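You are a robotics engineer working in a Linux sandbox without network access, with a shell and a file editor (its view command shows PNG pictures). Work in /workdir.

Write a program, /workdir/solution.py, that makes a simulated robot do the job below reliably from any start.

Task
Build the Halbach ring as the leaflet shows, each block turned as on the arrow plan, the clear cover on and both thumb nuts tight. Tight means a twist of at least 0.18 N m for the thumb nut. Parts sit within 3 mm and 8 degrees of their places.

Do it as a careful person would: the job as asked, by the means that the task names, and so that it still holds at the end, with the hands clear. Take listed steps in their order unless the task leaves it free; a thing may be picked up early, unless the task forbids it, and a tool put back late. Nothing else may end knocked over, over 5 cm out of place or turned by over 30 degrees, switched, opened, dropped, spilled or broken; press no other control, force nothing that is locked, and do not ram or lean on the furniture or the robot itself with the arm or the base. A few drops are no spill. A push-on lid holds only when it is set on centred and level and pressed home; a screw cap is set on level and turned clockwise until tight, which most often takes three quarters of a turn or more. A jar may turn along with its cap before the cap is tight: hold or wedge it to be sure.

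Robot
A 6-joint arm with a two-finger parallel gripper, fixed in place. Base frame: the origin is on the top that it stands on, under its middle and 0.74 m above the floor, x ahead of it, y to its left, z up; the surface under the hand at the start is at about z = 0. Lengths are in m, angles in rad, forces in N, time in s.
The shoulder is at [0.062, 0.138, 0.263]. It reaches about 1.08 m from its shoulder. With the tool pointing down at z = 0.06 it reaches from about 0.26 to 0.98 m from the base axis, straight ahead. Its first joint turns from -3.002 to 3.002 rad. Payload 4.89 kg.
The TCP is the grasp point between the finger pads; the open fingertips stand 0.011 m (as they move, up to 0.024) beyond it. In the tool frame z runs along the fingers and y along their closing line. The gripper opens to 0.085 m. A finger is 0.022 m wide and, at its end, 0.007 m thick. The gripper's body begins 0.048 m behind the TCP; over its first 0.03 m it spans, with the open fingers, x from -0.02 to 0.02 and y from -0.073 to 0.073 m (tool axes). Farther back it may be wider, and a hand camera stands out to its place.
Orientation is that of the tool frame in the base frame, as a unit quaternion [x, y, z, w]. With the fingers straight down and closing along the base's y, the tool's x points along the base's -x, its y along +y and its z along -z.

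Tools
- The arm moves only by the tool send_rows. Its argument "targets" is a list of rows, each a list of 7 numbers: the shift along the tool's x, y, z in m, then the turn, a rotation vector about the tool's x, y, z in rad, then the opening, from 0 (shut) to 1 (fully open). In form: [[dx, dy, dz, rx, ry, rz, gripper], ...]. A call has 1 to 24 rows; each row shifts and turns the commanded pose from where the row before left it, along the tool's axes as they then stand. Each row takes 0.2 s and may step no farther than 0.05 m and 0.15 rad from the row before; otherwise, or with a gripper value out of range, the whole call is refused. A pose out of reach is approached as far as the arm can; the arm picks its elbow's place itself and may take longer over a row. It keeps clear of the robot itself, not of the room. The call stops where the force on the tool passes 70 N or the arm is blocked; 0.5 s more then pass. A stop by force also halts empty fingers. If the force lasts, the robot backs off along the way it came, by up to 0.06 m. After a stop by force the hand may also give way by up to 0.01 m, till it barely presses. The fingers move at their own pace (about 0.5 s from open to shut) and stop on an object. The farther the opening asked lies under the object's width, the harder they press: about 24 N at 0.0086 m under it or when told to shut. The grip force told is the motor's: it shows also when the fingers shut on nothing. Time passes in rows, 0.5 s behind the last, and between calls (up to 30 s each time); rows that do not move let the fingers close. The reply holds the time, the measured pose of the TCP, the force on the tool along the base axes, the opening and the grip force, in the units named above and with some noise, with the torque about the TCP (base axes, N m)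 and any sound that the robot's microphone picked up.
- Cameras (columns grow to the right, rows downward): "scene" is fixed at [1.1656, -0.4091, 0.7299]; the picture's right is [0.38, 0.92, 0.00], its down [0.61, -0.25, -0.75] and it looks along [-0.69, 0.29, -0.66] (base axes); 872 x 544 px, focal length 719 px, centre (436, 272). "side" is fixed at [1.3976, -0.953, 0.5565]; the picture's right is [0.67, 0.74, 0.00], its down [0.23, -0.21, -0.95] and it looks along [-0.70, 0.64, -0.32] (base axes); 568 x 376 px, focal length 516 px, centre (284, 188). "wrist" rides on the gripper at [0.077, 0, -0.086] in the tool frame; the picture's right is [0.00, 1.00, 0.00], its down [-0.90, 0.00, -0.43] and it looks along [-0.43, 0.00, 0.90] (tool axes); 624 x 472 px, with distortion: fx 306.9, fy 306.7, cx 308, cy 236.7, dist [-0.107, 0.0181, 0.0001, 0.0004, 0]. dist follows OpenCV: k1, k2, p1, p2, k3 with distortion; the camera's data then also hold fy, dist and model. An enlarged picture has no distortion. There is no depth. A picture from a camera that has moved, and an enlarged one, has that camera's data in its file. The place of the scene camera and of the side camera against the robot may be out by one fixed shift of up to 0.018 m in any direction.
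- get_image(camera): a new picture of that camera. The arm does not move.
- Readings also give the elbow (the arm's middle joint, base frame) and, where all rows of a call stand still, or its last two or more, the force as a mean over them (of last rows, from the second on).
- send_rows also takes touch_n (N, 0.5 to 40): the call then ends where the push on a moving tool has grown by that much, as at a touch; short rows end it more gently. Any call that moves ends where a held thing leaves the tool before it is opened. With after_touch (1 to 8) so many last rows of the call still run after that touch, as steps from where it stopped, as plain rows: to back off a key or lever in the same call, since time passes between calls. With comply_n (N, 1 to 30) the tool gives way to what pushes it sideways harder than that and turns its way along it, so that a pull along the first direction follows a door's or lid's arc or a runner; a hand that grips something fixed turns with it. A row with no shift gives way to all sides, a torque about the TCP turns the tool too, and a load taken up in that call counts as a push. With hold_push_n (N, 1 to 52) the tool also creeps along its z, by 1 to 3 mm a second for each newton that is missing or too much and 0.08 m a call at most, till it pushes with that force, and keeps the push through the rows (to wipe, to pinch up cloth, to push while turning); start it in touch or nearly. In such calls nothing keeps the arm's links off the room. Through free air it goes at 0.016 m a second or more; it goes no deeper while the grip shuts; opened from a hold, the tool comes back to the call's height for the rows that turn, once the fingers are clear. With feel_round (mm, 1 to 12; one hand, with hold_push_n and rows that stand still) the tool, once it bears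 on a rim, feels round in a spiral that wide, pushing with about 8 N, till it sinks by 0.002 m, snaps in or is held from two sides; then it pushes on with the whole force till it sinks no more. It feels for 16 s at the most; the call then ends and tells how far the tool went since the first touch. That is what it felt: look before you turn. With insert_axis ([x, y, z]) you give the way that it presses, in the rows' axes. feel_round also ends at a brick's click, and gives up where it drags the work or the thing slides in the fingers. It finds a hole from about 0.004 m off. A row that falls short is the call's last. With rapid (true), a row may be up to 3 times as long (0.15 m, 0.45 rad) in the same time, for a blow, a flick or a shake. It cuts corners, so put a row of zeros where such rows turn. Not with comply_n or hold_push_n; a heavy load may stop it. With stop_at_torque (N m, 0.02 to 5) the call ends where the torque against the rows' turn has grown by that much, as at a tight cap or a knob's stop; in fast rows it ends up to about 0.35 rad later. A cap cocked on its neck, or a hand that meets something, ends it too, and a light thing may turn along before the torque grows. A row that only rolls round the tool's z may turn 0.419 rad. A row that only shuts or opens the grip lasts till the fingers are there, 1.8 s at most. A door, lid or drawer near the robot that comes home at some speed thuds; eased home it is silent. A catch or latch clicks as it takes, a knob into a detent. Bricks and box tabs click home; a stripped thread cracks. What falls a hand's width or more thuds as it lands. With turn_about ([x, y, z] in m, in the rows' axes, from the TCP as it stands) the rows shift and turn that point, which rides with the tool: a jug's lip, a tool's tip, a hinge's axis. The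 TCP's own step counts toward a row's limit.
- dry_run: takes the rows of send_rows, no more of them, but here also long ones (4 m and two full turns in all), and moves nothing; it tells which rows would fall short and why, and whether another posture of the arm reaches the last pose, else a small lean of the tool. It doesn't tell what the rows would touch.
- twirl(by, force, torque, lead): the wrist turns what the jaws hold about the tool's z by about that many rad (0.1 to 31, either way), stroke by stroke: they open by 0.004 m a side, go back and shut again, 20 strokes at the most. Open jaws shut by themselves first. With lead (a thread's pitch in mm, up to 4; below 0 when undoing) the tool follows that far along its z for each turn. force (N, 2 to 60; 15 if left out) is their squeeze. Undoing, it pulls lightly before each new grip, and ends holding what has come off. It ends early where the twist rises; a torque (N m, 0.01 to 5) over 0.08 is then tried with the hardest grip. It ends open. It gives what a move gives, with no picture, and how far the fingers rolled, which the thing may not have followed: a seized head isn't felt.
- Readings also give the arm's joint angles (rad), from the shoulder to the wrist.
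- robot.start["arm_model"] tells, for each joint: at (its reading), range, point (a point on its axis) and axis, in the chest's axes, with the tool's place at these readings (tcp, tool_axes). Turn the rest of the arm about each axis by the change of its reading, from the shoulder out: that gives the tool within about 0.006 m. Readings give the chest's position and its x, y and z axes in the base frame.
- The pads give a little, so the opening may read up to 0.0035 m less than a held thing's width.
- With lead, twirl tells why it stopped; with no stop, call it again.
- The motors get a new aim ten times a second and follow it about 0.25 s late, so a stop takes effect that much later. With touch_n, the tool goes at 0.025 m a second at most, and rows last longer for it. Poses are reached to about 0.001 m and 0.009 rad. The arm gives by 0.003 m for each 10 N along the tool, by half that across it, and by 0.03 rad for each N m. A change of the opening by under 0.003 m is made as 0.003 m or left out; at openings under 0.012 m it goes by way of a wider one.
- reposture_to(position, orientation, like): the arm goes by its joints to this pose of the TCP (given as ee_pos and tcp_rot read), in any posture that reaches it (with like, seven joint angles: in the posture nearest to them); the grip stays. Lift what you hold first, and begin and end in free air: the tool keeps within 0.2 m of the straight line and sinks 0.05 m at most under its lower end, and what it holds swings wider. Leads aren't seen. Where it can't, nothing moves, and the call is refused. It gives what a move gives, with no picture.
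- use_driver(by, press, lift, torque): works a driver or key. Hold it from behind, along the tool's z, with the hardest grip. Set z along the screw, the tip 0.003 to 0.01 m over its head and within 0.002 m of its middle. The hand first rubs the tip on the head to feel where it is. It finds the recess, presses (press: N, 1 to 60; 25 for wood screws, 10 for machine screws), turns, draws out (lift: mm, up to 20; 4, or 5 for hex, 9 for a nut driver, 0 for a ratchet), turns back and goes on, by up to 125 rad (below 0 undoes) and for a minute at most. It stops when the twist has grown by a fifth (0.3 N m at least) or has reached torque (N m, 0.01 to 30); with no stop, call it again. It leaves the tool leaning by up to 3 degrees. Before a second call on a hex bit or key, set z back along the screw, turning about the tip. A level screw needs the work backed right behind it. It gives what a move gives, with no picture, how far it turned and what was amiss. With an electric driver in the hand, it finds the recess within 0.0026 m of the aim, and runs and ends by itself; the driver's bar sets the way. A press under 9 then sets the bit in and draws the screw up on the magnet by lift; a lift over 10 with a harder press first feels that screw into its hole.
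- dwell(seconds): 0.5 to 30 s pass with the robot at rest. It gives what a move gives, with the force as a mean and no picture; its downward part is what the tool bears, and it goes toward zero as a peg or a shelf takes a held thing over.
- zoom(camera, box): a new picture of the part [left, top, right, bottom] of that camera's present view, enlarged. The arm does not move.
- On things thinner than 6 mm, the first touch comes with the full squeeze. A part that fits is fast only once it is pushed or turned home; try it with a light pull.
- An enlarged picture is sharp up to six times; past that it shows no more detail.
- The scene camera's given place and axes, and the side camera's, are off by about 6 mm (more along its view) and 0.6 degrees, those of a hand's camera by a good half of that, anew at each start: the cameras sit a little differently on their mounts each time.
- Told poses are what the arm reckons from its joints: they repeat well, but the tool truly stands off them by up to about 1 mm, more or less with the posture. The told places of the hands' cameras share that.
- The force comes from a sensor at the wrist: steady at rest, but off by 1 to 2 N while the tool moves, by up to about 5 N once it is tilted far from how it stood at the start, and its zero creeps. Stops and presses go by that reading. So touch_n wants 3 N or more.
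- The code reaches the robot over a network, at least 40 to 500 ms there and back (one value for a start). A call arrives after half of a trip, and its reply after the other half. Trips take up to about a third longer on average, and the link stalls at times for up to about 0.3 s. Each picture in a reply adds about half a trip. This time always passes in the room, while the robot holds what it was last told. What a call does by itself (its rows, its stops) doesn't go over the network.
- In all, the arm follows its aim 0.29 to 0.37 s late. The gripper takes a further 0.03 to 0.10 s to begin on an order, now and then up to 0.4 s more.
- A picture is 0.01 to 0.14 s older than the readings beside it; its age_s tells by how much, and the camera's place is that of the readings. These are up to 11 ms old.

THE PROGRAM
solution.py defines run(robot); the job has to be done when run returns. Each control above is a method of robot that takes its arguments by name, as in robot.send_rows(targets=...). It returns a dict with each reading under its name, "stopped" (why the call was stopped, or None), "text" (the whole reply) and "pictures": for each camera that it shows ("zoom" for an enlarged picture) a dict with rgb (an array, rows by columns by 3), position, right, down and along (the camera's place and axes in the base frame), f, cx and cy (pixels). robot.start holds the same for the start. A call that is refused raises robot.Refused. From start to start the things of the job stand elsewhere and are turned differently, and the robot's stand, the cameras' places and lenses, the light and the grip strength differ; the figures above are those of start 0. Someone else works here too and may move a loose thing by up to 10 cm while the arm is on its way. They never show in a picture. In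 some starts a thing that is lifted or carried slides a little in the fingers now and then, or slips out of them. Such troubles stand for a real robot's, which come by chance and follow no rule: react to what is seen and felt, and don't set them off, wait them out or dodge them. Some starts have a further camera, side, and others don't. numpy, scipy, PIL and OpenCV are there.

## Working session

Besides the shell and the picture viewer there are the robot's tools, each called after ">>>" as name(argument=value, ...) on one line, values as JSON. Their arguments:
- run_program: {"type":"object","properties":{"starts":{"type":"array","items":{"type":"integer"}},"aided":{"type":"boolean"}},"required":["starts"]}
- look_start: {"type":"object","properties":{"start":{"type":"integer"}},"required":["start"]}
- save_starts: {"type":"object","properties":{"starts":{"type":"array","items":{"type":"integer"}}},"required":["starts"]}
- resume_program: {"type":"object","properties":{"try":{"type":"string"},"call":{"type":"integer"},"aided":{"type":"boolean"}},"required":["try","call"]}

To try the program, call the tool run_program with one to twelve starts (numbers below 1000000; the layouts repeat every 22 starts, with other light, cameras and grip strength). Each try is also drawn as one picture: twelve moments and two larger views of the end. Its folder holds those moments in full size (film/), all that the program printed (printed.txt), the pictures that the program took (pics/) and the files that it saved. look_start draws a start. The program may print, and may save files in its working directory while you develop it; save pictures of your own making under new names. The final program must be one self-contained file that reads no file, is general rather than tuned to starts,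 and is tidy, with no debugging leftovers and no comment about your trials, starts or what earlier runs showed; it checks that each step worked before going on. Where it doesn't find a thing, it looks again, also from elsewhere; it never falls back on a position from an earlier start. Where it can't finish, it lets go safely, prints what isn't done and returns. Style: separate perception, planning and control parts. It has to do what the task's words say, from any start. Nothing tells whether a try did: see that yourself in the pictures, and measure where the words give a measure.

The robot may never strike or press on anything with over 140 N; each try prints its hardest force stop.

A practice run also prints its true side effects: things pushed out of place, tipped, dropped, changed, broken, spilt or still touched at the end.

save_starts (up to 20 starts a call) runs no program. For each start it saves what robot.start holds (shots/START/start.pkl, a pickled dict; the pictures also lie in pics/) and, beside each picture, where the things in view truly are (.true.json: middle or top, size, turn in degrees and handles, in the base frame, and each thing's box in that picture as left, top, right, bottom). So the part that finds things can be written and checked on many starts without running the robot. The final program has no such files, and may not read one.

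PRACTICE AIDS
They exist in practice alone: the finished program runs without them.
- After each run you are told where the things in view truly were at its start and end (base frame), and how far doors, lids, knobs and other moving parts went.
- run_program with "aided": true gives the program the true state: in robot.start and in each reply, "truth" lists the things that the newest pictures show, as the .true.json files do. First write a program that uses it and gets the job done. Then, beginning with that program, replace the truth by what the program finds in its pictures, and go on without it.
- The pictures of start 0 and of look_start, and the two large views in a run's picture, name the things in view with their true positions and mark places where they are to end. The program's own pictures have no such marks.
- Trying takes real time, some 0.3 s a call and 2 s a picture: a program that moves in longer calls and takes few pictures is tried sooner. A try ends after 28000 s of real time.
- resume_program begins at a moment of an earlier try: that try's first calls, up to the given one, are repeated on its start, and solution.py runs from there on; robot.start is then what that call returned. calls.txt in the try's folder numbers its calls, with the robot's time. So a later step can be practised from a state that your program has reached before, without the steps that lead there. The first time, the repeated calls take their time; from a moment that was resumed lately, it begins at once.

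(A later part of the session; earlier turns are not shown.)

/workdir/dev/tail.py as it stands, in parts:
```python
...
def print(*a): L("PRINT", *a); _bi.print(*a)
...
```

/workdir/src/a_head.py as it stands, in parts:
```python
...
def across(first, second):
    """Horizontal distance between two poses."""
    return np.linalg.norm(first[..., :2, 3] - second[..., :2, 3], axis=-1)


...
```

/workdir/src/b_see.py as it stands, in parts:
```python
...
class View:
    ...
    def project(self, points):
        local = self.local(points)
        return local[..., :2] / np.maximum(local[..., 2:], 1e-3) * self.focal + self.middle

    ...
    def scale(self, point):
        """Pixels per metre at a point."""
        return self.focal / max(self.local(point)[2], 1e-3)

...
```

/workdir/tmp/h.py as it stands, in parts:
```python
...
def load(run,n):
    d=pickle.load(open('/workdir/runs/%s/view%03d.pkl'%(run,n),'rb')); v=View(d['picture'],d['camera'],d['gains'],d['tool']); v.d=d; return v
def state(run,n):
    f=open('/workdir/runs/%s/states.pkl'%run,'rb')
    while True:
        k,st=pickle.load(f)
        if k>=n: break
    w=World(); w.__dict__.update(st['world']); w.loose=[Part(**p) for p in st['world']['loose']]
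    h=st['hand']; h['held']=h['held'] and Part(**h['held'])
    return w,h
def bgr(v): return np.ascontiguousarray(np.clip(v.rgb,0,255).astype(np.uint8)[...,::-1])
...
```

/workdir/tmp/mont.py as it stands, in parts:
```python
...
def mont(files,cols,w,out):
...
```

```bash
cd /workdir && sed -n 1,400p src/d_control.py
```

```text
# ======================================================================================
# Control
# ======================================================================================

FAST_ROLL, SLOW_ROLL = 0.41, 0.06


class Trouble(Exception):
    """A step did not work; the message tells what was seen or felt."""


class Hand:
    """The arm, the gripper and the hand camera, in terms of poses."""

    def __init__(self, robot):
        self.robot = robot
        self.reading = robot.start
        self.aim = self.pose
        self.opening = min(self.gap, FULL_GAP)
        self.lens = robot.start["pictures"]["wrist"]
        self.told_mount = self.mount = inverse(self.pose) @ told_camera(self.lens)
        self.gains = 1.0
        self.held = None
        self.held_width = 0.0

    @property
    def pose(self):
        return rigid(self.reading["ee_pos"], Rotation.from_quat(self.reading["tcp_rot"]).as_rotvec())

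    @property
    def gap(self):
        return self.reading["finger_gap"]

    def rows(self, poses, longest=0.048):
        rows, last = [], self.aim
        for pose in poses:
            step = inverse(last) @ pose
            shift, turn = step[:3, 3], turn_of(step)
            count = int(np.ceil(max(np.linalg.norm(shift) / longest, np.linalg.norm(turn) / 0.148, 0.5)))
            for done in np.arange(count) / count:
                rows.append([*(shift @ rigid(turn=done * turn)[:3, :3] / count), *(turn / count)])
            last = pose
        return rows

    def send(self, rows, **options):
        """Runs rows and keeps track of the commanded pose; returns why they were stopped, if they were."""
        stopped = None
        for first in range(0, len(rows), 24):
            batch = rows[first:first + 24]
            targets = [[*map(float, row), float(np.clip(self.opening / FULL_GAP, 0, 1))] for row in batch]
            self.reading = self.robot.send_rows(targets=targets, **options)
            stopped = self.reading["stopped"]
            for row in batch:
                self.aim = self.aim @ rigid(row[:3], row[3:])
            pushing = "hold_push_n" in options
            distance, angle = apart(self.aim, self.pose)
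            if not stopped and ("out of reach" in self.reading["text"] or not pushing and (distance > 0.012 or angle > 0.07)):
                stopped = "the arm fell short of its aim"
            miss = inverse(self.aim) @ self.pose
            trust = 1.0 if stopped or pushing else 0.2
            self.aim = self.aim @ rigid(trust * miss[:3, 3], trust * turn_of(miss))
            if self.held is not None and ("left the tool" in str(stopped) or self.gap < self.held_width - 0.006):
                kind, self.held = self.held.kind, None
                raise Trouble(f"the {kind} slipped out of the fingers")
            if stopped:
                break
        return stopped

    def move(self, poses):
        stopped = self.send(self.rows(poses))
        if stopped:
            raise Trouble(f"a move was stopped: {stopped}")

    def move_exactly(self, goal):
        self.move([goal])
        if np.linalg.norm((self.pose - goal)[:2, 3]) > 0.0007:
            self.move([goal @ inverse(self.pose) @ self.aim])

    def creep(self, goal, touch=4.0):
        """Moves slowly towards a pose; returns whether something was touched on the way."""
        return bool(self.send(self.rows([goal], longest=0.004), touch_n=touch))

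    def feel(self, radius, push):
        """Feels round for a hole below the held part and presses the part in."""
        self.send([np.zeros(6)] * 5, hold_push_n=push, feel_round=radius, insert_axis=(-self.aim[2, :3]).tolist())

    def roll(self, angle, step, **options):
        """Turns the tool about its own axis; returns whether it was stopped by the torque."""
        count = int(abs(angle) / step) + 1
        stopped = self.send([np.r_[np.zeros(5), angle / count]] * count, **options)
        if stopped and "torque" not in stopped:
            raise Trouble(f"a turn was stopped: {stopped}")
        return bool(stopped)

    def set_gap(self, gap):
        self.opening = gap
        self.send([np.zeros(6)])

    def squeeze(self, width):
        """Closes hard on something; returns whether the fingers stopped at its width."""
        self.set_gap(width - 0.011)
        return -0.004 < self.gap - width < 0.003

    def reaches(self, poses):
        """Whether the robot's own check lets the tool go through the poses."""
        steps = inverse(np.array([self.aim, *poses[:-1]])) @ poses
        rows = [[*map(float, step[:3, 3]), *map(float, turn_of(step)), min(self.opening / FULL_GAP, 1.0)] for step in steps]
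        return "fall short" not in self.robot.dry_run(targets=rows)["text"]

    def balls(self):
        """Balls round the fingers and a small held part, in the base frame."""
        balls = hand_balls(self.gap)
        if self.held is not None and self.held.kind != "cover":
            balls = np.r_[balls, [[*self.held.pose[:3, 3], 0.02]]]
        return np.c_[carry(self.pose, balls[:, :3]), balls[:, 3]]

    def look(self, points=None):
        """A picture from the hand camera: all that it sees, or enlarged round some points."""
        size = np.array(self.lens["rgb"].shape[1::-1])
        box = np.r_[0, 0, size]
        if points is not None:
            local = carry(inverse(self.pose @ self.mount), points)
            flat = np.clip(local[:, :2] / np.maximum(local[:, 2:], 1e-3), -1.3, 1.3)
            square = (flat ** 2).sum(1, keepdims=True)
            k1, k2 = self.lens.get("dist", (0, 0))[:2]
            pixels = flat * (1 + k1 * square + k2 * square ** 2) * self.lens["f"] + (self.lens["cx"], self.lens["cy"])
            half = size * np.clip((np.ptp(pixels, axis=0) / size).max(), 1 / 6, 1) / 2
            middle = np.clip((pixels.min(0) + pixels.max(0)) / 2, half, size - half)
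            box = np.r_[middle - half, middle + half]
        picture = self.robot.zoom(camera="wrist", box=np.rint(box).astype(int).tolist())["pictures"]["zoom"]
        tool = told_camera(picture) @ inverse(self.told_mount)
        tool[:3, 3] = self.reading["ee_pos"]
        return View(picture, tool @ self.mount, self.gains, tool)


def around(pose, radius):
    """Points that frame a ball round a pose."""
    return pose[:3, 3] + radius * np.r_[np.eye(3), -np.eye(3), unit(grid(*[(-1, 1)] * 3))]


class Job:
    """Surveys the bench, then fits and checks one part after the other."""

    def __init__(self, robot):
        self.robot = robot
        self.hand = Hand(robot)
        self.world = World()

    # ---- Moving about ----

    def route_to(self, goal, gap=None, beyond=()):
        """The rows' poses on a clear way to a goal, with a pause at each corner, or None."""
        hand = self.hand
        for legs in itertools.islice(plan_routes(self.world, hand.aim, goal, max(gap or 0, hand.gap), hand.held), 3):
            poses, last = [], hand.aim
            for leg in legs:
                if max(apart(last, leg[-1])) > 0.001:
                    poses += [*leg[(len(leg) + 1) % 2::2], leg[-1]]
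                    last = leg[-1]
            poses = poses[:-1] or [goal]
            if hand.reaches([*poses[::-(len(poses) // 20 + 1)][::-1], *beyond]):
                return poses
        return None

    def try_travel(self, goal, gap=None):
        """Goes to a pose; returns whether there was a clear way."""
        poses = self.route_to(goal, gap)
        if poses is not None:
            self.hand.opening = gap or self.hand.opening
            self.hand.move(poses)
        return poses is not None

    def travel(self, goal, gap=None):
        if not self.try_travel(goal, gap):
            raise Trouble("there is no clear way for the arm")

    def back_off(self):
        """Draws the open fingers out from among the things: along the tool, or where the arm cannot, upwards."""
        hand = self.hand
        for back, up in ((STANDOFF, 0.0), (0.03, 0.05), (0.0, STANDOFF)):
            poses = [hand.aim @ level(z=-back), raised(hand.aim @ level(z=-back), up)]
            if hand.reaches(poses):
                hand.move(poses if up else poses[:1])
                return

    def look_at(self, point, height, gap=None):
        """Goes where the hand camera sees a point; returns whether there is such a place."""
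        tool = plan_look(self.world, self.hand.aim, point, height, gap or self.hand.gap)
        return tool is not None and self.try_travel(tool, gap)

    def sweep_bench(self, middle):
        """Pictures from above of one stretch of the bench after the other, outwards from a point."""
        spots = grid(*[np.arange(-2, 3) * 0.26] * 2, [0]) + (*middle[:2], 0)
        spots = spots[self.within(spots)]
        for spot in sorted(spots, key=lambda spot: np.linalg.norm(spot[:2] - middle[:2])):
            if self.look_at(spot, SURVEY_HEIGHT, FULL_GAP):
                yield self.hand.look()

    def fixed_views(self):
        for name in self.robot.start["pictures"]:
            if name != "wrist":
                picture = self.robot.get_image(camera=name)["pictures"][name]
                yield View(picture, told_camera(picture))

    def within(self, points):
        """Whether places belong to the part of the bench on which the job is done."""
        near = np.linalg.norm(points[..., :2] - ARM_AXIS, axis=-1) < 1.05
        if self.world.base is not None:
            near &= np.linalg.norm(points[..., :2] - self.world.base[:2, 3], axis=-1) < 0.7
        return near & (np.linalg.norm(points[..., :2] - ARM_AXIS, axis=-1) > 0.11)

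    # ---- Survey ----

    def survey(self):
        """Finds the base and the boards, calibrates the hand camera, reads the plan and maps the parts."""
        hand, world = self.hand, self.world
        hand.opening = FULL_GAP
        hand.move([raised(hand.aim, max(SURVEY_HEIGHT - hand.aim[2, 3], 0))])
        self.note_boards(list(self.fixed_views()), find_base_too=True)
        if world.base is None:
            self.search_base()
        for _ in range(3):
            views = self.calibrate_camera()
            if views:
                break
        else:
            raise Trouble("the hand camera could not be calibrated on the base")
        self.inspect_boards(views)
        world.known_ground = list(carry(world.base, rectangle(PLATE_MIDDLE, PLATE_HALF))[:, :2])
        for view in views:
            self.note_parts(view)
        world.known_ground += [part.pose[:2, 3] for part in world.loose]

    def note_boards(self, views, find_base_too=False):
        """Takes each board from the view that shows it best; returns the boards that no view showed well."""
        world, unsure = self.world, []
        for name, finder in (("plan", find_plan), ("leaflet", find_leaflet)):
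            rating, pose = max((finder(view) for view in views), key=lambda found: found[0], default=(0, None))
            if rating > 0.7:
                world.boards[name] = pose
            if rating < 0.8:
                unsure.append(name)
        if find_base_too:
            rating, pose = max((find_base(view, world.board_list()) for view in views), key=lambda found: found[0], default=(0, None))
            world.base = pose if rating > 0.6 else None
        return unsure

    def search_base(self):
        """Looks for the base from above, first where it was last and then over the whole bench."""
        world = self.world
        for view in self.sweep_bench((self.hand.aim if world.base is None else world.base)[:3, 3]):
            if not world.boards:
                self.note_boards([view])
            rating, pose = find_base(view, world.board_list())
            if rating > 0.45 and fit_edges(view, base_edges([]), pose, ANYHOW, 0.004)[1] > 0.4:
                world.base = pose
                return
        raise Trouble("the ring base was not found")

    def sight_base(self, view):
        """The base's pose in the camera's frame, trusting nothing of the camera's place, or None."""
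        rating, pose = find_base(view, self.world.board_list())
        if rating < 0.6:
            return None
        pose, share = fit_edges(view, base_edges(range(8)), pose, (0.01, 0.01, 0.01, 0.015, 0.015, 0.03), 0.005,
                                hidden=view.behind(self.hand.balls()))
        self.world.base = level(*pose[:2, 3], 0, yaw_of(pose))
        return inverse(view.camera) @ pose if share > 0.5 else None

    def calibrate_camera(self):
        """Views the base from all round at two heights; returns the high views, or none if they disagree."""
        hand, world = self.hand, self.world
        high_rolls = np.array([-2.3, -0.8, 0.8, 2.3]) * (1 if posture(hand.aim).roll < 0 else -1)
        stations = [(SURVEY_HEIGHT, roll) for roll in high_rolls] + [(0.15, roll) for roll in high_rolls[-1] * np.array([0.9, 0, -0.9])]
        sightings, high_views = [], []
        for height, roll in stations:
            if height < SURVEY_HEIGHT and len(high_views) == len(sightings):
                self.note_boards(high_views)
            tool = level(*world.base[:2, 3], height) @ DOWN
            tool = tool @ level(yaw=roll - posture(tool).roll) @ level(-0.02)
            if world.clearance(tool, FULL_GAP) < 0.01 or not self.try_travel(tool):
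                continue
            view = hand.look()
            seen = self.sight_base(view)
            if seen is not None:
                sightings.append((view.tool, seen))
                high_views += [view] * (height == SURVEY_HEIGHT)
        if len(sightings) < 4:
            self.search_base()
            return []
        mount, base, misfit = calibrate(sightings, hand.told_mount, world.base)
        if misfit > 0.004:
            return []
        hand.mount, world.base = mount, base
        views = [View(view.picture, view.tool @ mount) for view in high_views]
        hand.gains = np.median([grey_gains(view, base) for view in views], axis=0)
        return [View(view.picture, view.camera, hand.gains) for view in views]

    def inspect_boards(self, views):
        """Makes sure of both boards, going to look at them if need be, and reads the arrows off the plan."""
        world = self.world

        def read(some_views):
            for view in some_views:
                rating, plan = find_plan(view)
                arrows, plainness = read_plan(view, plan) if rating > 0.7 else (None, 0)
                if plainness > 0.4:
                    world.arrows = arrows
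                    return

        unsure = self.note_boards(views)
        read(views)
        for name in ("plan", "leaflet"):
            wanted = name in unsure or name == "plan" and world.arrows is None
            if wanted and name in world.boards and self.look_at(carry(board_face(world.boards[name]), Y[None] * 0.13)[0], SURVEY_HEIGHT):
                view = self.hand.look()
                self.note_boards([view])
                read([view])
        if world.arrows is None:
            read(self.fixed_views())
        if world.arrows is None or len(world.boards) < 2:
            for view in self.sweep_bench(world.base[:3, 3]):
                self.note_boards([view])
                read([view])
                if world.arrows is not None and len(world.boards) == 2:
                    break
        if world.arrows is None:
            raise Trouble("the arrow plan could not be read")

    # ---- Keeping the map up to date ----

    def note_parts(self, view, near=None, radius=0.15):
        """Adds the loose parts that a view shows, all or those near a pose, and drops those that are gone."""
        world = self.world

        def within(points):
            close = True if near is None else np.linalg.norm(points[..., :2] - near[:2, 3], axis=-1) < radius
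            return self.within(points) & close

        known = world.built()
        if self.hand.held is not None:
            known.append(Part(self.hand.held.kind, self.hand.pose @ self.hand.held.pose))
        if world.threaded is not None:
            known.append(Part("nut", raised(world.seat("nut", world.threaded), NUT_TRAVEL / 2)))
        found = [part for kind in SOLIDS if world.missing(kind) for part in find_solids(view, kind, world, known, within)]
        if all(part.kind != "cover" for part in known) and (near is None or world.next_kind() == "cover"):
            found += filter(None, [find_cover(view, world, within)])
        for part in list(world.loose):
            spot = part.pose[:3, 3]
            bare = view.read(view.pale, around(part.pose, 0.004)).min() > 0.7 and not behind_board(view, world.board_list(), spot)
            if part.kind != "cover" and bare and within(spot):
                world.loose.remove(part)
        for part in found:
            if world.on_base(part) and part.kind != world.next_kind():
                continue
            if part.range > 0.33 and not world.on_base(part):
                part.pose = standing(part)
            same = [old for old in world.loose
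                    if old.kind == part.kind and across(old.pose, part.pose) < (0.14 if part.kind == "cover" else 0.02)]
            if all(old.range > part.range or across(old.pose, part.pose) > 0.012 or world.doubt(old) for old in same):
                world.loose = [old for old in world.loose if old not in same] + [part]

    def track_base(self, view):
        """Measures the base in a view; returns whether it showed where it was expected."""
        world = self.world
        blocks = [[*(part.pose[:3, 3] + 0.008 * Z), 0.014] for part in world.built() if part.kind != "cover"]
        hidden = view.behind([*self.hand.balls(), *np.reshape(blocks, (-1, 4))])
        pose, share = fit_edges(view, base_edges(world.missing("block")), world.base,
                                (0.002, 0.002, 0.0002, 0.001, 0.001, 0.015), 0.003, hidden=hidden)
        if share > 0.5:
            world.base = level(*pose[:2, 3], 0, yaw_of(pose))
        return share > 0.5

    def locate_base(self):
        """A view of the whole base, in which its place was measured anew."""
        world = self.world
        for height in (0.17, 0.24, SURVEY_HEIGHT, None):
            if height is None:
                self.search_base()
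            if not self.look_at(world.base[:3, 3] + RING_TOP * Z, height or 0.2):
                continue
            view = self.hand.look()
            if self.track_base(view):
                return view
            rating, pose = find_base(view, world.board_list())
            if rating > 0.45:
                world.base = pose
                if self.track_base(view):
                    return view
        raise Trouble("the ring base could not be measured")

    def search_parts(self, kind):
        """Looks for a loose part with the fixed cameras, and failing that all over the bench."""
        for view in itertools.chain(self.fixed_views(), self.sweep_bench(self.world.base[:3, 3])):
            if view.tool is None:
                rating, seen = find_base(view, self.world.board_list())
                if rating < 0.6 or across(seen, self.world.base) > 0.08:
                    continue
                view = View(view.picture, self.world.base @ inverse(seen) @ view.camera, grey_gains(view, seen))
            self.note_parts(view)
```

```bash
cd /workdir && sed -n 400,763p src/d_control.py; cat dev/tail.py; cat tmp/h.py; cat tmp/ed.py; cat dev/build.sh dev/lg.sh
```

```text
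            self.note_parts(view)
            if self.world.has_lead(kind):
                return

    # ---- Taking and setting down ----

    def choose_part(self, kind):
        """The next part to take: one that lies on the base, else the nearest that is easy to take."""
        world, start = self.world, self.hand.aim
        if not world.has_lead(kind):
            self.search_parts(kind)
        parts = [part for part in world.loose if part.kind == kind]
        if not parts:
            raise Trouble(f"no loose {kind} was found")
        return min(parts, key=lambda part: (world.doubt(part) // 2, not world.on_base(part), part.range > 0.7,
                                            not direct_grasps(world, start, part), across(part.pose, start)))

    def choose_grasp(self, part):
        """The best grasp on a part that the arm can get to, and the way there."""
        world, hand = self.world, self.hand
        for planner in (direct_grasps, shifting_grasps):
            for grasp in planner(world, hand.aim, part)[:20]:
                poses = self.route_to(grasp.hover, grasp.gap, [grasp.tool])
                if poses is not None:
                    return grasp, poses
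        return None, None

    def inspect(self, part):
        """Looks at a part from where the hand is; returns it as measured now, or None if it is gone."""
        world = self.world
        view = self.hand.look()
        world.loose.remove(part)
        self.note_parts(view, part.pose)
        near = [other for other in world.loose if other.kind == part.kind and across(other.pose, part.pose) < 0.03]
        rough = min(near, key=lambda other: across(other.pose, part.pose), default=part)
        if part.kind != "cover":
            view = self.hand.look(around(rough.pose, 0.035))
        measured, share = measure_loose(view, rough, world)
        if not near and share < 0.65:
            world.failures += [part.pose] * 2
            return None
        world.loose = [other for other in world.loose if other is not rough and not other.kind == part.kind == "cover"]
        world.loose.append(measured)
        return measured

    def take(self, kind):
        """Ends holding a part in a grasp that suits a seat; a part that lies badly is first set down anew."""
        hand, world = self.hand, self.world
        part = None
        for _ in range(16):
            measured = part is not None
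            part = part or self.choose_part(kind)
            grasp, poses = self.choose_grasp(part)
            if grasp is None:
                if measured or not self.look_at(part.pose[:3, 3], 0.17):
                    world.failures += [part.pose] * 2
                    raise Trouble(f"there is no way to grasp the {kind} at {np.round(part.pose[:2, 3], 2)}")
                part = self.inspect(part)
                continue
            distance, angle = apart(hand.aim, grasp.hover)
            hand.opening = grasp.gap
            if not measured or distance > 0.025 or angle > 0.5:
                hand.move(poses)
                part = self.inspect(part)
                continue
            self.close_on(part, grasp)
            if grasp.rest is None:
                return
            part = self.set_down([(grasp.rest, grasp.turns_left)])
        raise Trouble(f"no {kind} could be taken")

    def close_on(self, part, grasp):
        hand, world = self.hand, self.world
        world.failures.append(part.pose)
        hand.move([grasp.hover, grasp.tool @ level(z=-0.028)])
        if hand.creep(grasp.tool) and apart(hand.pose, grasp.tool)[0] > 0.003:
            raise Trouble(f"the fingers touched something before they were round the {part.kind}")
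        if not hand.squeeze(grasp.width):
            raise Trouble(f"the fingers closed to {hand.gap:.3f} m, which is not the {part.kind}'s width")
        world.loose.remove(part)
        world.cover_lifted |= part.kind == "cover"
        hand.held, hand.held_width = Part(part.kind, inverse(grasp.tool) @ part.pose), grasp.width
        if world.on_base(part):
            self.lift_off_base()
        world.failures.pop()

    def lift_off_base(self):
        """Draws the held part slowly up off the base, and leaves it there if it holds fast."""
        hand, world = self.hand, self.world
        if not hand.creep(raised(hand.aim, 0.018), touch=6.0):
            return
        place = hand.pose @ hand.held.pose
        part = self.let_go()
        studs = [index for index in world.missing("nut") if across(world.seat("nut", index), place) < 0.004]
        if part.kind == "nut" and studs:
            world.threaded = studs[0]
        raise Trouble(f"the {part.kind} holds fast on the base")

    def check_hold(self, view=None):
        """Measures where the held part sits in the fingers."""
        hand = self.hand
        if view is None:
            view = hand.look(around(hand.pose @ hand.held.pose, 0.12 if hand.held.kind == "cover" else 0.03))
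        pose, share = measure_held(view, hand.held, view.behind(hand.balls()))
        if share > 0.35:
            hand.held.pose = pose
        return share > 0.35

    def let_go(self):
        """Opens the fingers and draws them off the part."""
        hand = self.hand
        part, hand.held = hand.held, None
        hand.set_gap(max(hand.gap, hand.held_width) + RELEASE_PLAY)
        self.back_off()
        return part

    def set_down(self, rests):
        """Puts the held part on a free place of the table in one of some attitudes, and looks at it there."""
        hand, world = self.hand, self.world
        gap = hand.held_width + RELEASE_PLAY
        for goal in itertools.islice(plan_set_downs(world, hand.aim, hand.held, rests, gap), 16):
            poses = self.route_to(raised(goal, 0.06), beyond=[goal, goal @ level(z=-STANDOFF)])
            if poses is not None:
                break
        else:
            raise Trouble(f"there is no free place for the {hand.held.kind}")
        place = goal @ hand.held.pose
        hand.move(poses)
        self.check_hold()
        corrected = place @ inverse(hand.held.pose)
        if world.clearance(raised(corrected, 0.002), gap) > 0 and hand.reaches([corrected]):
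            goal = corrected
        hand.move([raised(goal, 0.012)])
        hand.creep(raised(goal, -0.008), touch=3.0)
        part = Part(self.let_go().kind, place, 0.2)
        world.loose.append(part)
        return self.inspect(part)

    # ---- Fitting ----

    def bring_over_seat(self):
        """Carries the held part over a seat and measures both; returns the seat's index and pose."""
        hand, world = self.hand, self.world
        kind = hand.held.kind
        for _ in range(3):
            choice = choose_seat(world, hand.aim, hand.held)
            if choice is None:
                raise Trouble(f"no seat can be reached with the {kind} as it is held")
            index, seat = choice
            on_base = inverse(world.base) @ seat
            self.travel(raised(seat, HANDLING[kind].hover) @ inverse(hand.held.pose))
            view = hand.look()
            if not self.track_base(view):
                self.locate_base()
                continue
            if not self.check_hold(view if kind == "cover" else None):
                raise Trouble(f"the {kind} could not be made out in the fingers")
            seat = world.base @ on_base
            goal = seat @ inverse(hand.held.pose)
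            if tilt_of(goal) > HANDLING[kind].lean or world.clearance(raised(goal, 0.004), hand.held_width) < 0:
                raise Trouble(f"the {kind} has slid too far in the fingers")
            return index, seat
        raise Trouble("the base does not show from over the seat")

    def lower_onto(self, seat):
        """Lowers the held part towards a seat until it touches; returns the tool's pose with the part home."""
        hand = self.hand
        entry = HANDLING[hand.held.kind].entry + 0.004
        goal = seat @ inverse(hand.held.pose)
        hand.move([raised(goal, max(hand.aim[2, 3] - goal[2, 3], entry))])
        hand.move_exactly(raised(goal, entry))
        hand.creep(raised(goal, -0.002))
        return goal

    def press_home(self, goal):
        """Feels for the way in if the held part has come to rest too high; returns whether it is home."""
        hand = self.hand
        if hand.pose[2, 3] - goal[2, 3] > HOME_TOLERANCE:
            hand.feel(radius=3, push=8)
        return hand.pose[2, 3] - goal[2, 3] < HOME_TOLERANCE

    def place(self, kind):
        """Takes a part and brings it into a seat, still holding it; returns the seat's index."""
        self.take(kind)
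        for attempt in range(3):
            index, seat = self.bring_over_seat()
            goal = self.lower_onto(seat)
            if self.start_thread(feel_first=attempt == 2) if kind == "nut" else self.press_home(goal):
                return index
            self.hand.move([raised(self.hand.aim, HANDLING[kind].hover)])
        raise Trouble(f"the {kind} did not go into its seat")

    def fit(self, kind):
        """Builds one more part in, and checks it."""
        if kind != "nut":
            index = self.place(kind)
        else:
            if self.world.threaded is None:
                self.world.threaded = self.place(kind)
            else:
                self.return_to_nut(self.world.threaded)
            index = self.world.threaded
            self.tighten(index)
        self.let_go()
        self.world.done.add((kind, index))
        self.check_seated(kind, index)
        self.world.threaded = None

    def is_seated(self, view, kind, index):
        seat = self.world.seat(kind, index)
        pose, shows = measure_seated(view, kind, seat, self.world.base, view.behind(self.hand.balls()))
        distance, angle = apart(seat, pose)
        return shows and distance < 0.0025 and angle < np.radians(6)

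    def check_seated(self, kind, index):
        """Looks whether a part is in its seat, from where the hand is and if need be from elsewhere."""
        hand, world = self.hand, self.world
        seat = world.seat(kind, index)
        if kind != "cover" and self.is_seated(hand.look(around(seat, 0.03)), kind, index):
            return
        for height in (0.17, 0.22):
            view = self.locate_base()
            seat = world.seat(kind, index)
            if kind != "cover" and self.look_at(seat[:3, 3], height):
                view = hand.look(around(seat, 0.03))
            if self.is_seated(view, kind, index):
                return
        world.done.remove((kind, index))
        raise Trouble(f"the {kind} is not seen in its seat")

    def check_blocks(self):
        """Looks over all pockets once more, and opens again those whose block is not as planned."""
        self.locate_base()
        view = self.hand.look(circle(self.world.base[:2, 3], RING_RADIUS, POST_TOP))
        for index in range(PART_COUNTS["block"]):
            if not self.is_seated(view, "block", index):
                self.check_seated("block", index)

    # ---- Thumb nuts ----

    def start_thread(self, feel_first):
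        """Turns the held nut onto its stud; returns whether it then resists a light pull."""
        hand, world = self.hand, self.world
        if feel_first:
            hand.feel(radius=3, push=8)
        stud = level(*(hand.pose @ hand.held.pose)[:2, 3])
        tools = stud @ level(yaw=-np.arange(1, 41) * 0.14) @ inverse(stud) @ hand.aim
        free = (world.clearance(raised(tools, 0.002), hand.held_width) > 0) & (posture(tools).roll > posture(hand.aim).roll)
        count = np.argmin(np.r_[free, False])
        hand.send(hand.rows(tools[:count]), hold_push_n=4, stop_at_torque=0.12)
        return hand.creep(raised(hand.aim, 0.005), touch=4.0)

    def return_to_nut(self, index):
        """Brings the open fingers back round a nut that is on its stud."""
        hand, world = self.hand, self.world
        self.locate_base()
        way = HANDLING["nut"]
        tool = plan_strokes(world, raised(world.seat("nut", index), 0.002), 0.0)[0]
        if tool is None:
            raise Trouble("there is no room to turn the nut")
        self.travel(raised(tool, 0.03), way.width + way.play)
        if hand.creep(tool):
            raise Trouble("the fingers touched something before they were round the nut")

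    def grip_anew(self, nut):
        """Opens, winds the wrist back and grips the nut again; returns how far it can then be turned."""
        hand = self.hand
        width = HANDLING["nut"].width
        start, span = plan_strokes(self.world, nut, posture(hand.aim).roll)
        if span < 0.5:
            raise Trouble("there is no room to turn the nut")
        hand.set_gap(width + RELEASE_PLAY)
        hand.roll(posture(start).roll - posture(hand.aim).roll, FAST_ROLL)
        hand.move([start])
        if not hand.squeeze(width):
            self.world.threaded = None
            raise Trouble("the nut is not on its stud")
        return span

    def tighten(self, index):
        """Runs the nut down stroke by stroke, feels that it bears the twist asked for, and pulls it up."""
        hand = self.hand
        hand.held = None
        seat = self.world.seat("nut", index)
        turned = 0.0

        def nut():
            return raised(seat, max(NUT_TRAVEL - THREAD_PITCH * turned / (2 * np.pi), 0))

        for _ in range(40):
            span = self.grip_anew(nut())
            start = posture(hand.aim).roll
            resists = hand.roll(span, FAST_ROLL, stop_at_torque=0.12)
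            turned += posture(hand.aim).roll - start
            if resists:
                span = self.grip_anew(nut())
                if hand.roll(min(span / 2, 1.4), SLOW_ROLL, stop_at_torque=TIGHT_TORQUE + 0.015):
                    hand.roll(min(span / 2, 2.0), 2 * SLOW_ROLL)
                    return
            if THREAD_PITCH * turned / (2 * np.pi) > 2 * NUT_TRAVEL:
                break
        self.world.threaded = None
        raise Trouble("the nut does not come tight")

    # ---- The whole job ----

    def free_hand(self):
        """Puts down what the hand holds, or else draws the fingers out from among the things."""
        hand = self.hand
        if hand.held is not None:
            self.set_down(rest_poses(hand.held.kind))
        elif hand.aim[2, 3] < CRUISE_HEIGHT:
            hand.set_gap(max(hand.opening, hand.gap + RELEASE_PLAY))
            self.back_off()

    def recover(self):
        """Frees the hand and looks at what a setback has left."""
        spot = self.hand.aim[:3, 3] * (1, 1, 0)
        self.free_hand()
        if self.look_at(spot, 0.24, FULL_GAP):
            self.note_parts(self.hand.look())

    def build(self):
        world = self.world
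        for kind in PART_COUNTS:
            setbacks = 0
            while world.missing(kind):
                try:
                    if setbacks:
                        self.recover()
                    self.fit(kind)
                    if kind == "block" and not world.missing(kind):
                        self.check_blocks()
                    setbacks = 0
                except Trouble as trouble:
                    print(f"Setback: {trouble}.")
                    setbacks += 1
                    if setbacks > 12:
                        raise
            world.loose = [part for part in world.loose if part.kind != kind]

    def withdraw(self):
        """Leaves the hand empty, open and well above the work."""
        hand = self.hand
        try:
            self.free_hand()
            self.travel(raised(hand.aim, max(0.25 - hand.aim[2, 3], 0)), FULL_GAP)
        except (Trouble, self.robot.Refused) as trouble:
            print(f"The hand could not be withdrawn: {trouble}.")

    def report(self):
        missing = [f"{len(self.world.missing(kind))} {kind}(s)" for kind in PART_COUNTS if self.world.missing(kind)]
        print(f"Not done: {', '.join(missing)} still to be fitted." if missing else "The ring is built and both nuts are tight.")


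def run(robot):
    job = Job(robot)
    try:
        job.survey()
        job.build()
    except (Trouble, robot.Refused) as trouble:
        print(f"Giving up: {trouble}.")
    job.withdraw()
    job.report()


# ---- development tail ----
import time as _time, pickle as _pickle, os as _os, traceback as _tb, builtins as _bi
np.set_printoptions(suppress=True, precision=2, linewidth=200)
_log = open("log.txt", "w", buffering=1)
_S = dict(n=0, pic=0, t=0, job=None)
def L(*a): _bi.print("%3d %5.0f %4.0f" % (_S["n"], _S["t"], _time.process_time()), *a, file=_log)
def print(*a): L("PRINT", *a); _bi.print(*a)
def P(T):
    if T is None: return "None"
    return "[%.1f %.1f %.1f y%.1f t%.1f]" % (*T[:3, 3] * 1000, np.degrees(yaw_of(T)), np.degrees(np.arccos(np.clip(T[2, 2], -1, 1))))
def _f(x):
    if isinstance(x, np.ndarray): return P(x) if x.shape == (4, 4) else (str(x) if x.size < 9 else "arr%s" % (x.shape,))
    if isinstance(x, Part): return x.kind + P(x.pose)
    if isinstance(x, Grasp): return "grasp" + P(x.tool) + ("" if x.rest is None else "SHIFT" + P(x.rest))
    if isinstance(x, (tuple, list)): return "(" + " ".join(map(_f, x[:9])) + ")" if not (len(x) and isinstance(x[0], np.ndarray) and len(x) > 3) else "n%d" % len(x)
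    if isinstance(x, (float, np.floating)): return "%.4g" % x
    if isinstance(x, (View, Job, Bench, Hand)) or callable(x): return ""
    return str(x)
def _wrap(owner, name, args=True, enter=False):
    get = (lambda: owner[name]) if isinstance(owner, dict) else (lambda: getattr(owner, name))
    fn = get()
    def w(*a, **k):
        if enter: L(">", name, *map(_f, a))
        r = fn(*a, **k)
        if not enter or r is not None: L(" ", name, *(map(_f, a) if args and not enter else ()), "->", _f(r))
        return r
    owner.__setitem__(name, w) if isinstance(owner, dict) else setattr(owner, name, w)
for _n in "calibrate find_plan find_leaflet find_base read_plan".split(): _wrap(globals(), _n, False)
for _n in "measure_loose measure_held measure_seated".split(): _wrap(globals(), _n)
for _n in "choose_grasp track_base sight_base is_seated".split(): _wrap(Job, _n)
for _n in "fit return_to_nut set_down recover locate_base search_parts search_base lower_onto press_home lift_off_base start_thread tighten check_blocks".split(): _wrap(Job, _n, enter=True)
_fe = fit_edges
def fit_edges(view, edges, pose, *a, **k):
    r = _fe(view, edges, pose, *a, **k)
    if len(edges) > 150 and any(edges is e for e in EDGES.values()) is False: L("    base fit", P(r[0]), "%.2f" % r[1])
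    return r
_np = Job.note_parts
def _note(self, view, *a, **k):
    _np(self, view, *a, **k); L("  map", " ".join("%s(%.0f,%.0f%s)" % (p.kind[0], *p.pose[:2, 3] * 1000, "" if p.pose[2, 2] > .95 and p.pose[2, 3] < .02 else ",z%.0f,t%.0f" % (p.pose[2, 3] * 1000, np.degrees(np.arccos(np.clip(p.pose[2, 2], -1, 1))))) for p in self.world.loose))
Job.note_parts = _note
_look = Hand.look
def _lk(self, points=None):
    v = _look(self, points); _S["pic"] += 1
    _pickle.dump(dict(picture={k: x for k, x in v.picture.items()}, camera=v.camera, gains=self.gains, tool=v.tool, gap=self.gap, held=None if self.held is None else (self.held.kind, self.held.pose), base=_S["job"].world.base, done=set(_S["job"].world.done)), open("view%03d.pkl" % _S["n"], "wb"))
    return v
Hand.look = _lk
def _state(job):
    w, h = job.world, job.hand
    return dict(world={**w.__dict__, "loose": [p.__dict__ for p in w.loose]}, hand={**{k: v for k, v in h.__dict__.items() if k not in ("robot", "reading", "lens")}, "held": h.held and h.held.__dict__, "lens": {**h.lens, "rgb": np.zeros((472, 624, 0))}})
class _Robot:
    def __init__(s, r): s.r = r; s.start = r.start; s.Refused = r.Refused
    def __getattr__(s, name):
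        def call(**k):
            if _S["job"] is not None: _pickle.dump((_S["n"], _state(_S["job"])), _states); _states.flush()
            r = getattr(s.r, name)(**k); _S["n"] += 1; _S["t"] = r.get("t", _S["t"])
            if "ee_pos" in r:
                o = {a: b for a, b in k.items() if a not in ("targets", "insert_axis")}
                L("      ", name, len(k.get("targets", [])), o or "", np.array(r["ee_pos"]) * 1000, "q7 %.2f" % r["joint angles"][6], "F", r["ft_force"], "Tz", r["ft_torque"][2], "gap", r["finger_gap"], r["grasp_force"], (r["stopped"] or "")[:90], *[l[:150] for l in r["text"].split("\n") if "out of reach" in l or "heard" in l or "sound" in l or "microph" in l], r.get("sound", "") or r.get("sounds", ""))
            elif name == "dry_run":
                if "fall short" in r["text"]: L("       dry", r["text"][:150].replace("\n", " "))
            else: L("      ", name)
            return r
        return call
_states = open("states.pkl", "wb")
_init = Job.__init__
def _ji(self, robot): _init(self, robot); _S["job"] = self
Job.__init__ = _ji
def restore(robot, folder, n):
    f = open("/workdir/runs/%s/states.pkl" % folder, "rb")
    while True:
        k, st = _pickle.load(f)
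        if k == n: break
    job = Job.__new__(Job); job.robot = robot; job.world = World(); job.hand = Hand.__new__(Hand)
    job.world.__dict__.update(st["world"]); job.world.loose = [Part(**p) for p in st["world"]["loose"]]
    job.hand.__dict__.update(st["hand"]); job.hand.held = st["hand"]["held"] and Part(**st["hand"]["held"]); job.hand.robot = robot; job.hand.reading = robot.start
    _S["job"] = job; _S["n"] = n
    return job
_run = run
def _judge(robot):
    th = {}
    for c in robot.start["pictures"]:
        t = robot.get_image(camera=c).get("truth")
        if t is None: return
        for x in (t["things"] if isinstance(t, dict) else t): th[x["name"], tuple(x["centre"])] = x
    by = lambda n: [x for x in th.values() if x["name"] == n]
    if not by("ring base"): return _bi.print("JUDGE no base")
    b = by("ring base")[0]; base = level(*b["centre"][:2], 0, np.radians(b["yaw"])) @ level(0, .01)
    def off(x, p): return np.linalg.norm(carry(base, np.array([p]))[0] - x["centre"])
    e = []
    for x in by("arrow block"):
        k = np.argmin([off(x, (*p, .03)) for p in POCKETS])
        e.append((off(x, (*POCKETS[k], .03)) * 1000, abs(np.degrees(wrapped(np.radians(x["yaw"] + 90 - b["yaw"]) - 2 * POCKET_ANGLES[k] + np.pi / 2)))))
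    e = np.array(e).reshape(-1, 2)
    _bi.print("JUDGE blocks ok %d/%d worst %s cover %s nuts %s" % (((e[:, 0] < 3) & (e[:, 1] < 8)).sum(), len(e), e.max(0, initial=0).round(1), [float(round(off(x, (0, 0, .06)) * 1000, 1)) for x in by("clear cover")],
              [(float(round(min(off(x, (*p, .059)) for p in POSTS) * 1000, 1)), x["centre"][2]) for x in by("thumb nut")]))
def run(robot):
    try: (globals().get("experiment") or _run)(_Robot(robot)); _judge(robot)
    except SystemExit: L("exit")
    except Exception: L(_tb.format_exc()); raise
import sys,pickle,glob,time; sys.path[:0]=['/workdir/dev','/workdir/tmp']
from sol import *
from mont import mont
np.set_printoptions(suppress=True, precision=3, linewidth=200)
def P(T):
    if T is None: return "None"
    return "[%.1f %.1f %.1f y%.1f t%.1f]" % (*T[:3, 3] * 1000, np.degrees(yaw_of(T)), np.degrees(np.arccos(np.clip(T[2, 2], -1, 1))))
def load(run,n):
    d=pickle.load(open('/workdir/runs/%s/view%03d.pkl'%(run,n),'rb')); v=View(d['picture'],d['camera'],d['gains'],d['tool']); v.d=d; return v
def state(run,n):
    f=open('/workdir/runs/%s/states.pkl'%run,'rb')
    while True:
        k,st=pickle.load(f)
        if k>=n: break
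    w=World(); w.__dict__.update(st['world']); w.loose=[Part(**p) for p in st['world']['loose']]
    h=st['hand']; h['held']=h['held'] and Part(**h['held'])
    return w,h
def bgr(v): return np.ascontiguousarray(np.clip(v.rgb,0,255).astype(np.uint8)[...,::-1])
def dots(im,v,pts,c=(0,255,0),k=1):
    for p in v.project(pts):
        if np.all(abs(p)<1e4): cv2.circle(im,(int((p[0]+.5)*k*16-8),int((p[1]+.5)*k*16-8)),16,c,-1,cv2.LINE_AA,4)
    return im
def overlay(v,kind,pose,k=1,c=(0,255,0),im=None):
    if im is None: im=cv2.resize(bgr(v),None,fx=k,fy=k,interpolation=cv2.INTER_CUBIC)
    rows=turned_rows(EDGES[kind],pose); used=(unit(v.eye-rows[:,0])*rows[:,2]).sum(1)>.05
    return dots(im,v,rows[used,0],c,k)
A='/workdir/src/a_head.py'; B='/workdir/src/b_see.py'; C='/workdir/src/c_plan.py'; D='/workdir/src/d_control.py'; T='/workdir/dev/tail.py'
def sub(path, old, new, count=1):
    s=open(path).read(); assert old in s, (path, old); open(path,'w').write(s.replace(old,new,count))
def between(path, a, b, new):
    s=open(path).read(); i=s.index(a); j=s.index(b,i+1) if b else len(s); open(path,'w').write(s[:i]+new+s[j:])
#!/bin/bash
# usage: build.sh [dev|final] [experiment file]
cd /workdir; cat src/*.py > dev/sol.py
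if [ "$1" = dev ]; then cat src/*.py dev/tail.py $2 > solution.py; fi
if [ "$1" = final ]; then cat src/*.py > solution.py; fi
#!/bin/bash
# lg.sh run from to [width]
awk -v a=$2 -v b=$3 '$1>=a && $1<=b' /workdir/runs/$1/log.txt | sed 's/; the commanded pose.*//; s/  */ /g' | cut -c1-${4:-230}
```

```bash
cd /workdir && ls runs | tail -30; ls tmp; cat tmp/t3.py 2>/dev/null | head -40; cat tmp/mont.py
```

```text
011_start6
013_start13
014_start13
015_start13
016_start0
016_start1
016_start2
016_start3
017_start2
017_start29
018_start2
018_start3
018_start4
018_start5
018_start6
018_start7
018_start8
018_start9
019_start10
019_start11
019_start13
019_start14
019_start15
019_start16
019_start17
019_start18
019_start19
019_start2
019_start5
019_start8
a.py
b.py
board30.png
board42.png
c1.py
c2.py
e1.py
e2.py
ed.py
g1.py
g2.py
g3.py
g4.py
g5.py
g6.py
h.py
l.py
log.txt
m1.png
m2.png
mont.py
o.png
sim.py
src_018
states.pkl
t1.py
t2.py
v1.py
v2.py
v3.py
v4.py
v5.py
v6.py
x.pkl
import cv2, numpy as np, sys
def mont(files,cols,w,out):
    ims=[]
    for f in files:
        im=cv2.imread(f) if isinstance(f,str) else f
        h=int(im.shape[0]*w/im.shape[1]); im=cv2.resize(im,(w,h),interpolation=cv2.INTER_AREA if w<im.shape[1] else cv2.INTER_CUBIC)
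        if isinstance(f,str): cv2.putText(im,f[-32:],(3,14),0,0.45,(0,255,255),1)
        ims.append(im)
    H=max(i.shape[0] for i in ims)
    ims=[np.pad(i,((0,H-i.shape[0]),(0,0),(0,0))) for i in ims]
    while len(ims)%cols: ims.append(np.zeros_like(ims[0]))
    cv2.imwrite(out,np.vstack([np.hstack(ims[i:i+cols]) for i in range(0,len(ims),cols)]))
if __name__=='__main__':
    mont(sys.argv[4:],int(sys.argv[1]),int(sys.argv[2]),sys.argv[3])
```

```bash
cd /workdir/tmp && cat > t3.py <<'E'
from h import *
ims=[]
for run,n in [('019_start2',k) for k in (223,267,271,296,300,327,231,242,253,262,278)]+[('019_start2',k) for k in (171,176,177)]:
    try: v=load(run,n)
    except Exception as e: print(n,'none'); continue
    w,h=state(run,n)
    if v.d['held']: p=v.tool@v.d['held'][1]
    else:
        ps=[q for q in w.loose if q.kind=='nut']; 
        if not ps: continue
        p=min(ps,key=lambda q:across(q.pose,v.tool)).pose
    c=v.project(p[:3,3]); r=int(.028*v.scale(p[:3,3]))
    im=np.pad(bgr(v),((300,300),(300,300),(0,0))); x,y=np.rint(c).astype(int)+300
    im=cv2.resize(im[y-r:y+r,x-r:x+r],(280,280),interpolation=cv2.INTER_CUBIC); cv2.putText(im,str(n),(3,14),0,.5,(0,0,255),1); ims.append(im)
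mont(ims,5,280,'o.png')
E
python3 t3.py; grep -n "measure_loose nut" ../runs/019_start2/log.txt | head -20
```

```text
171 none
176 none
177 none
```

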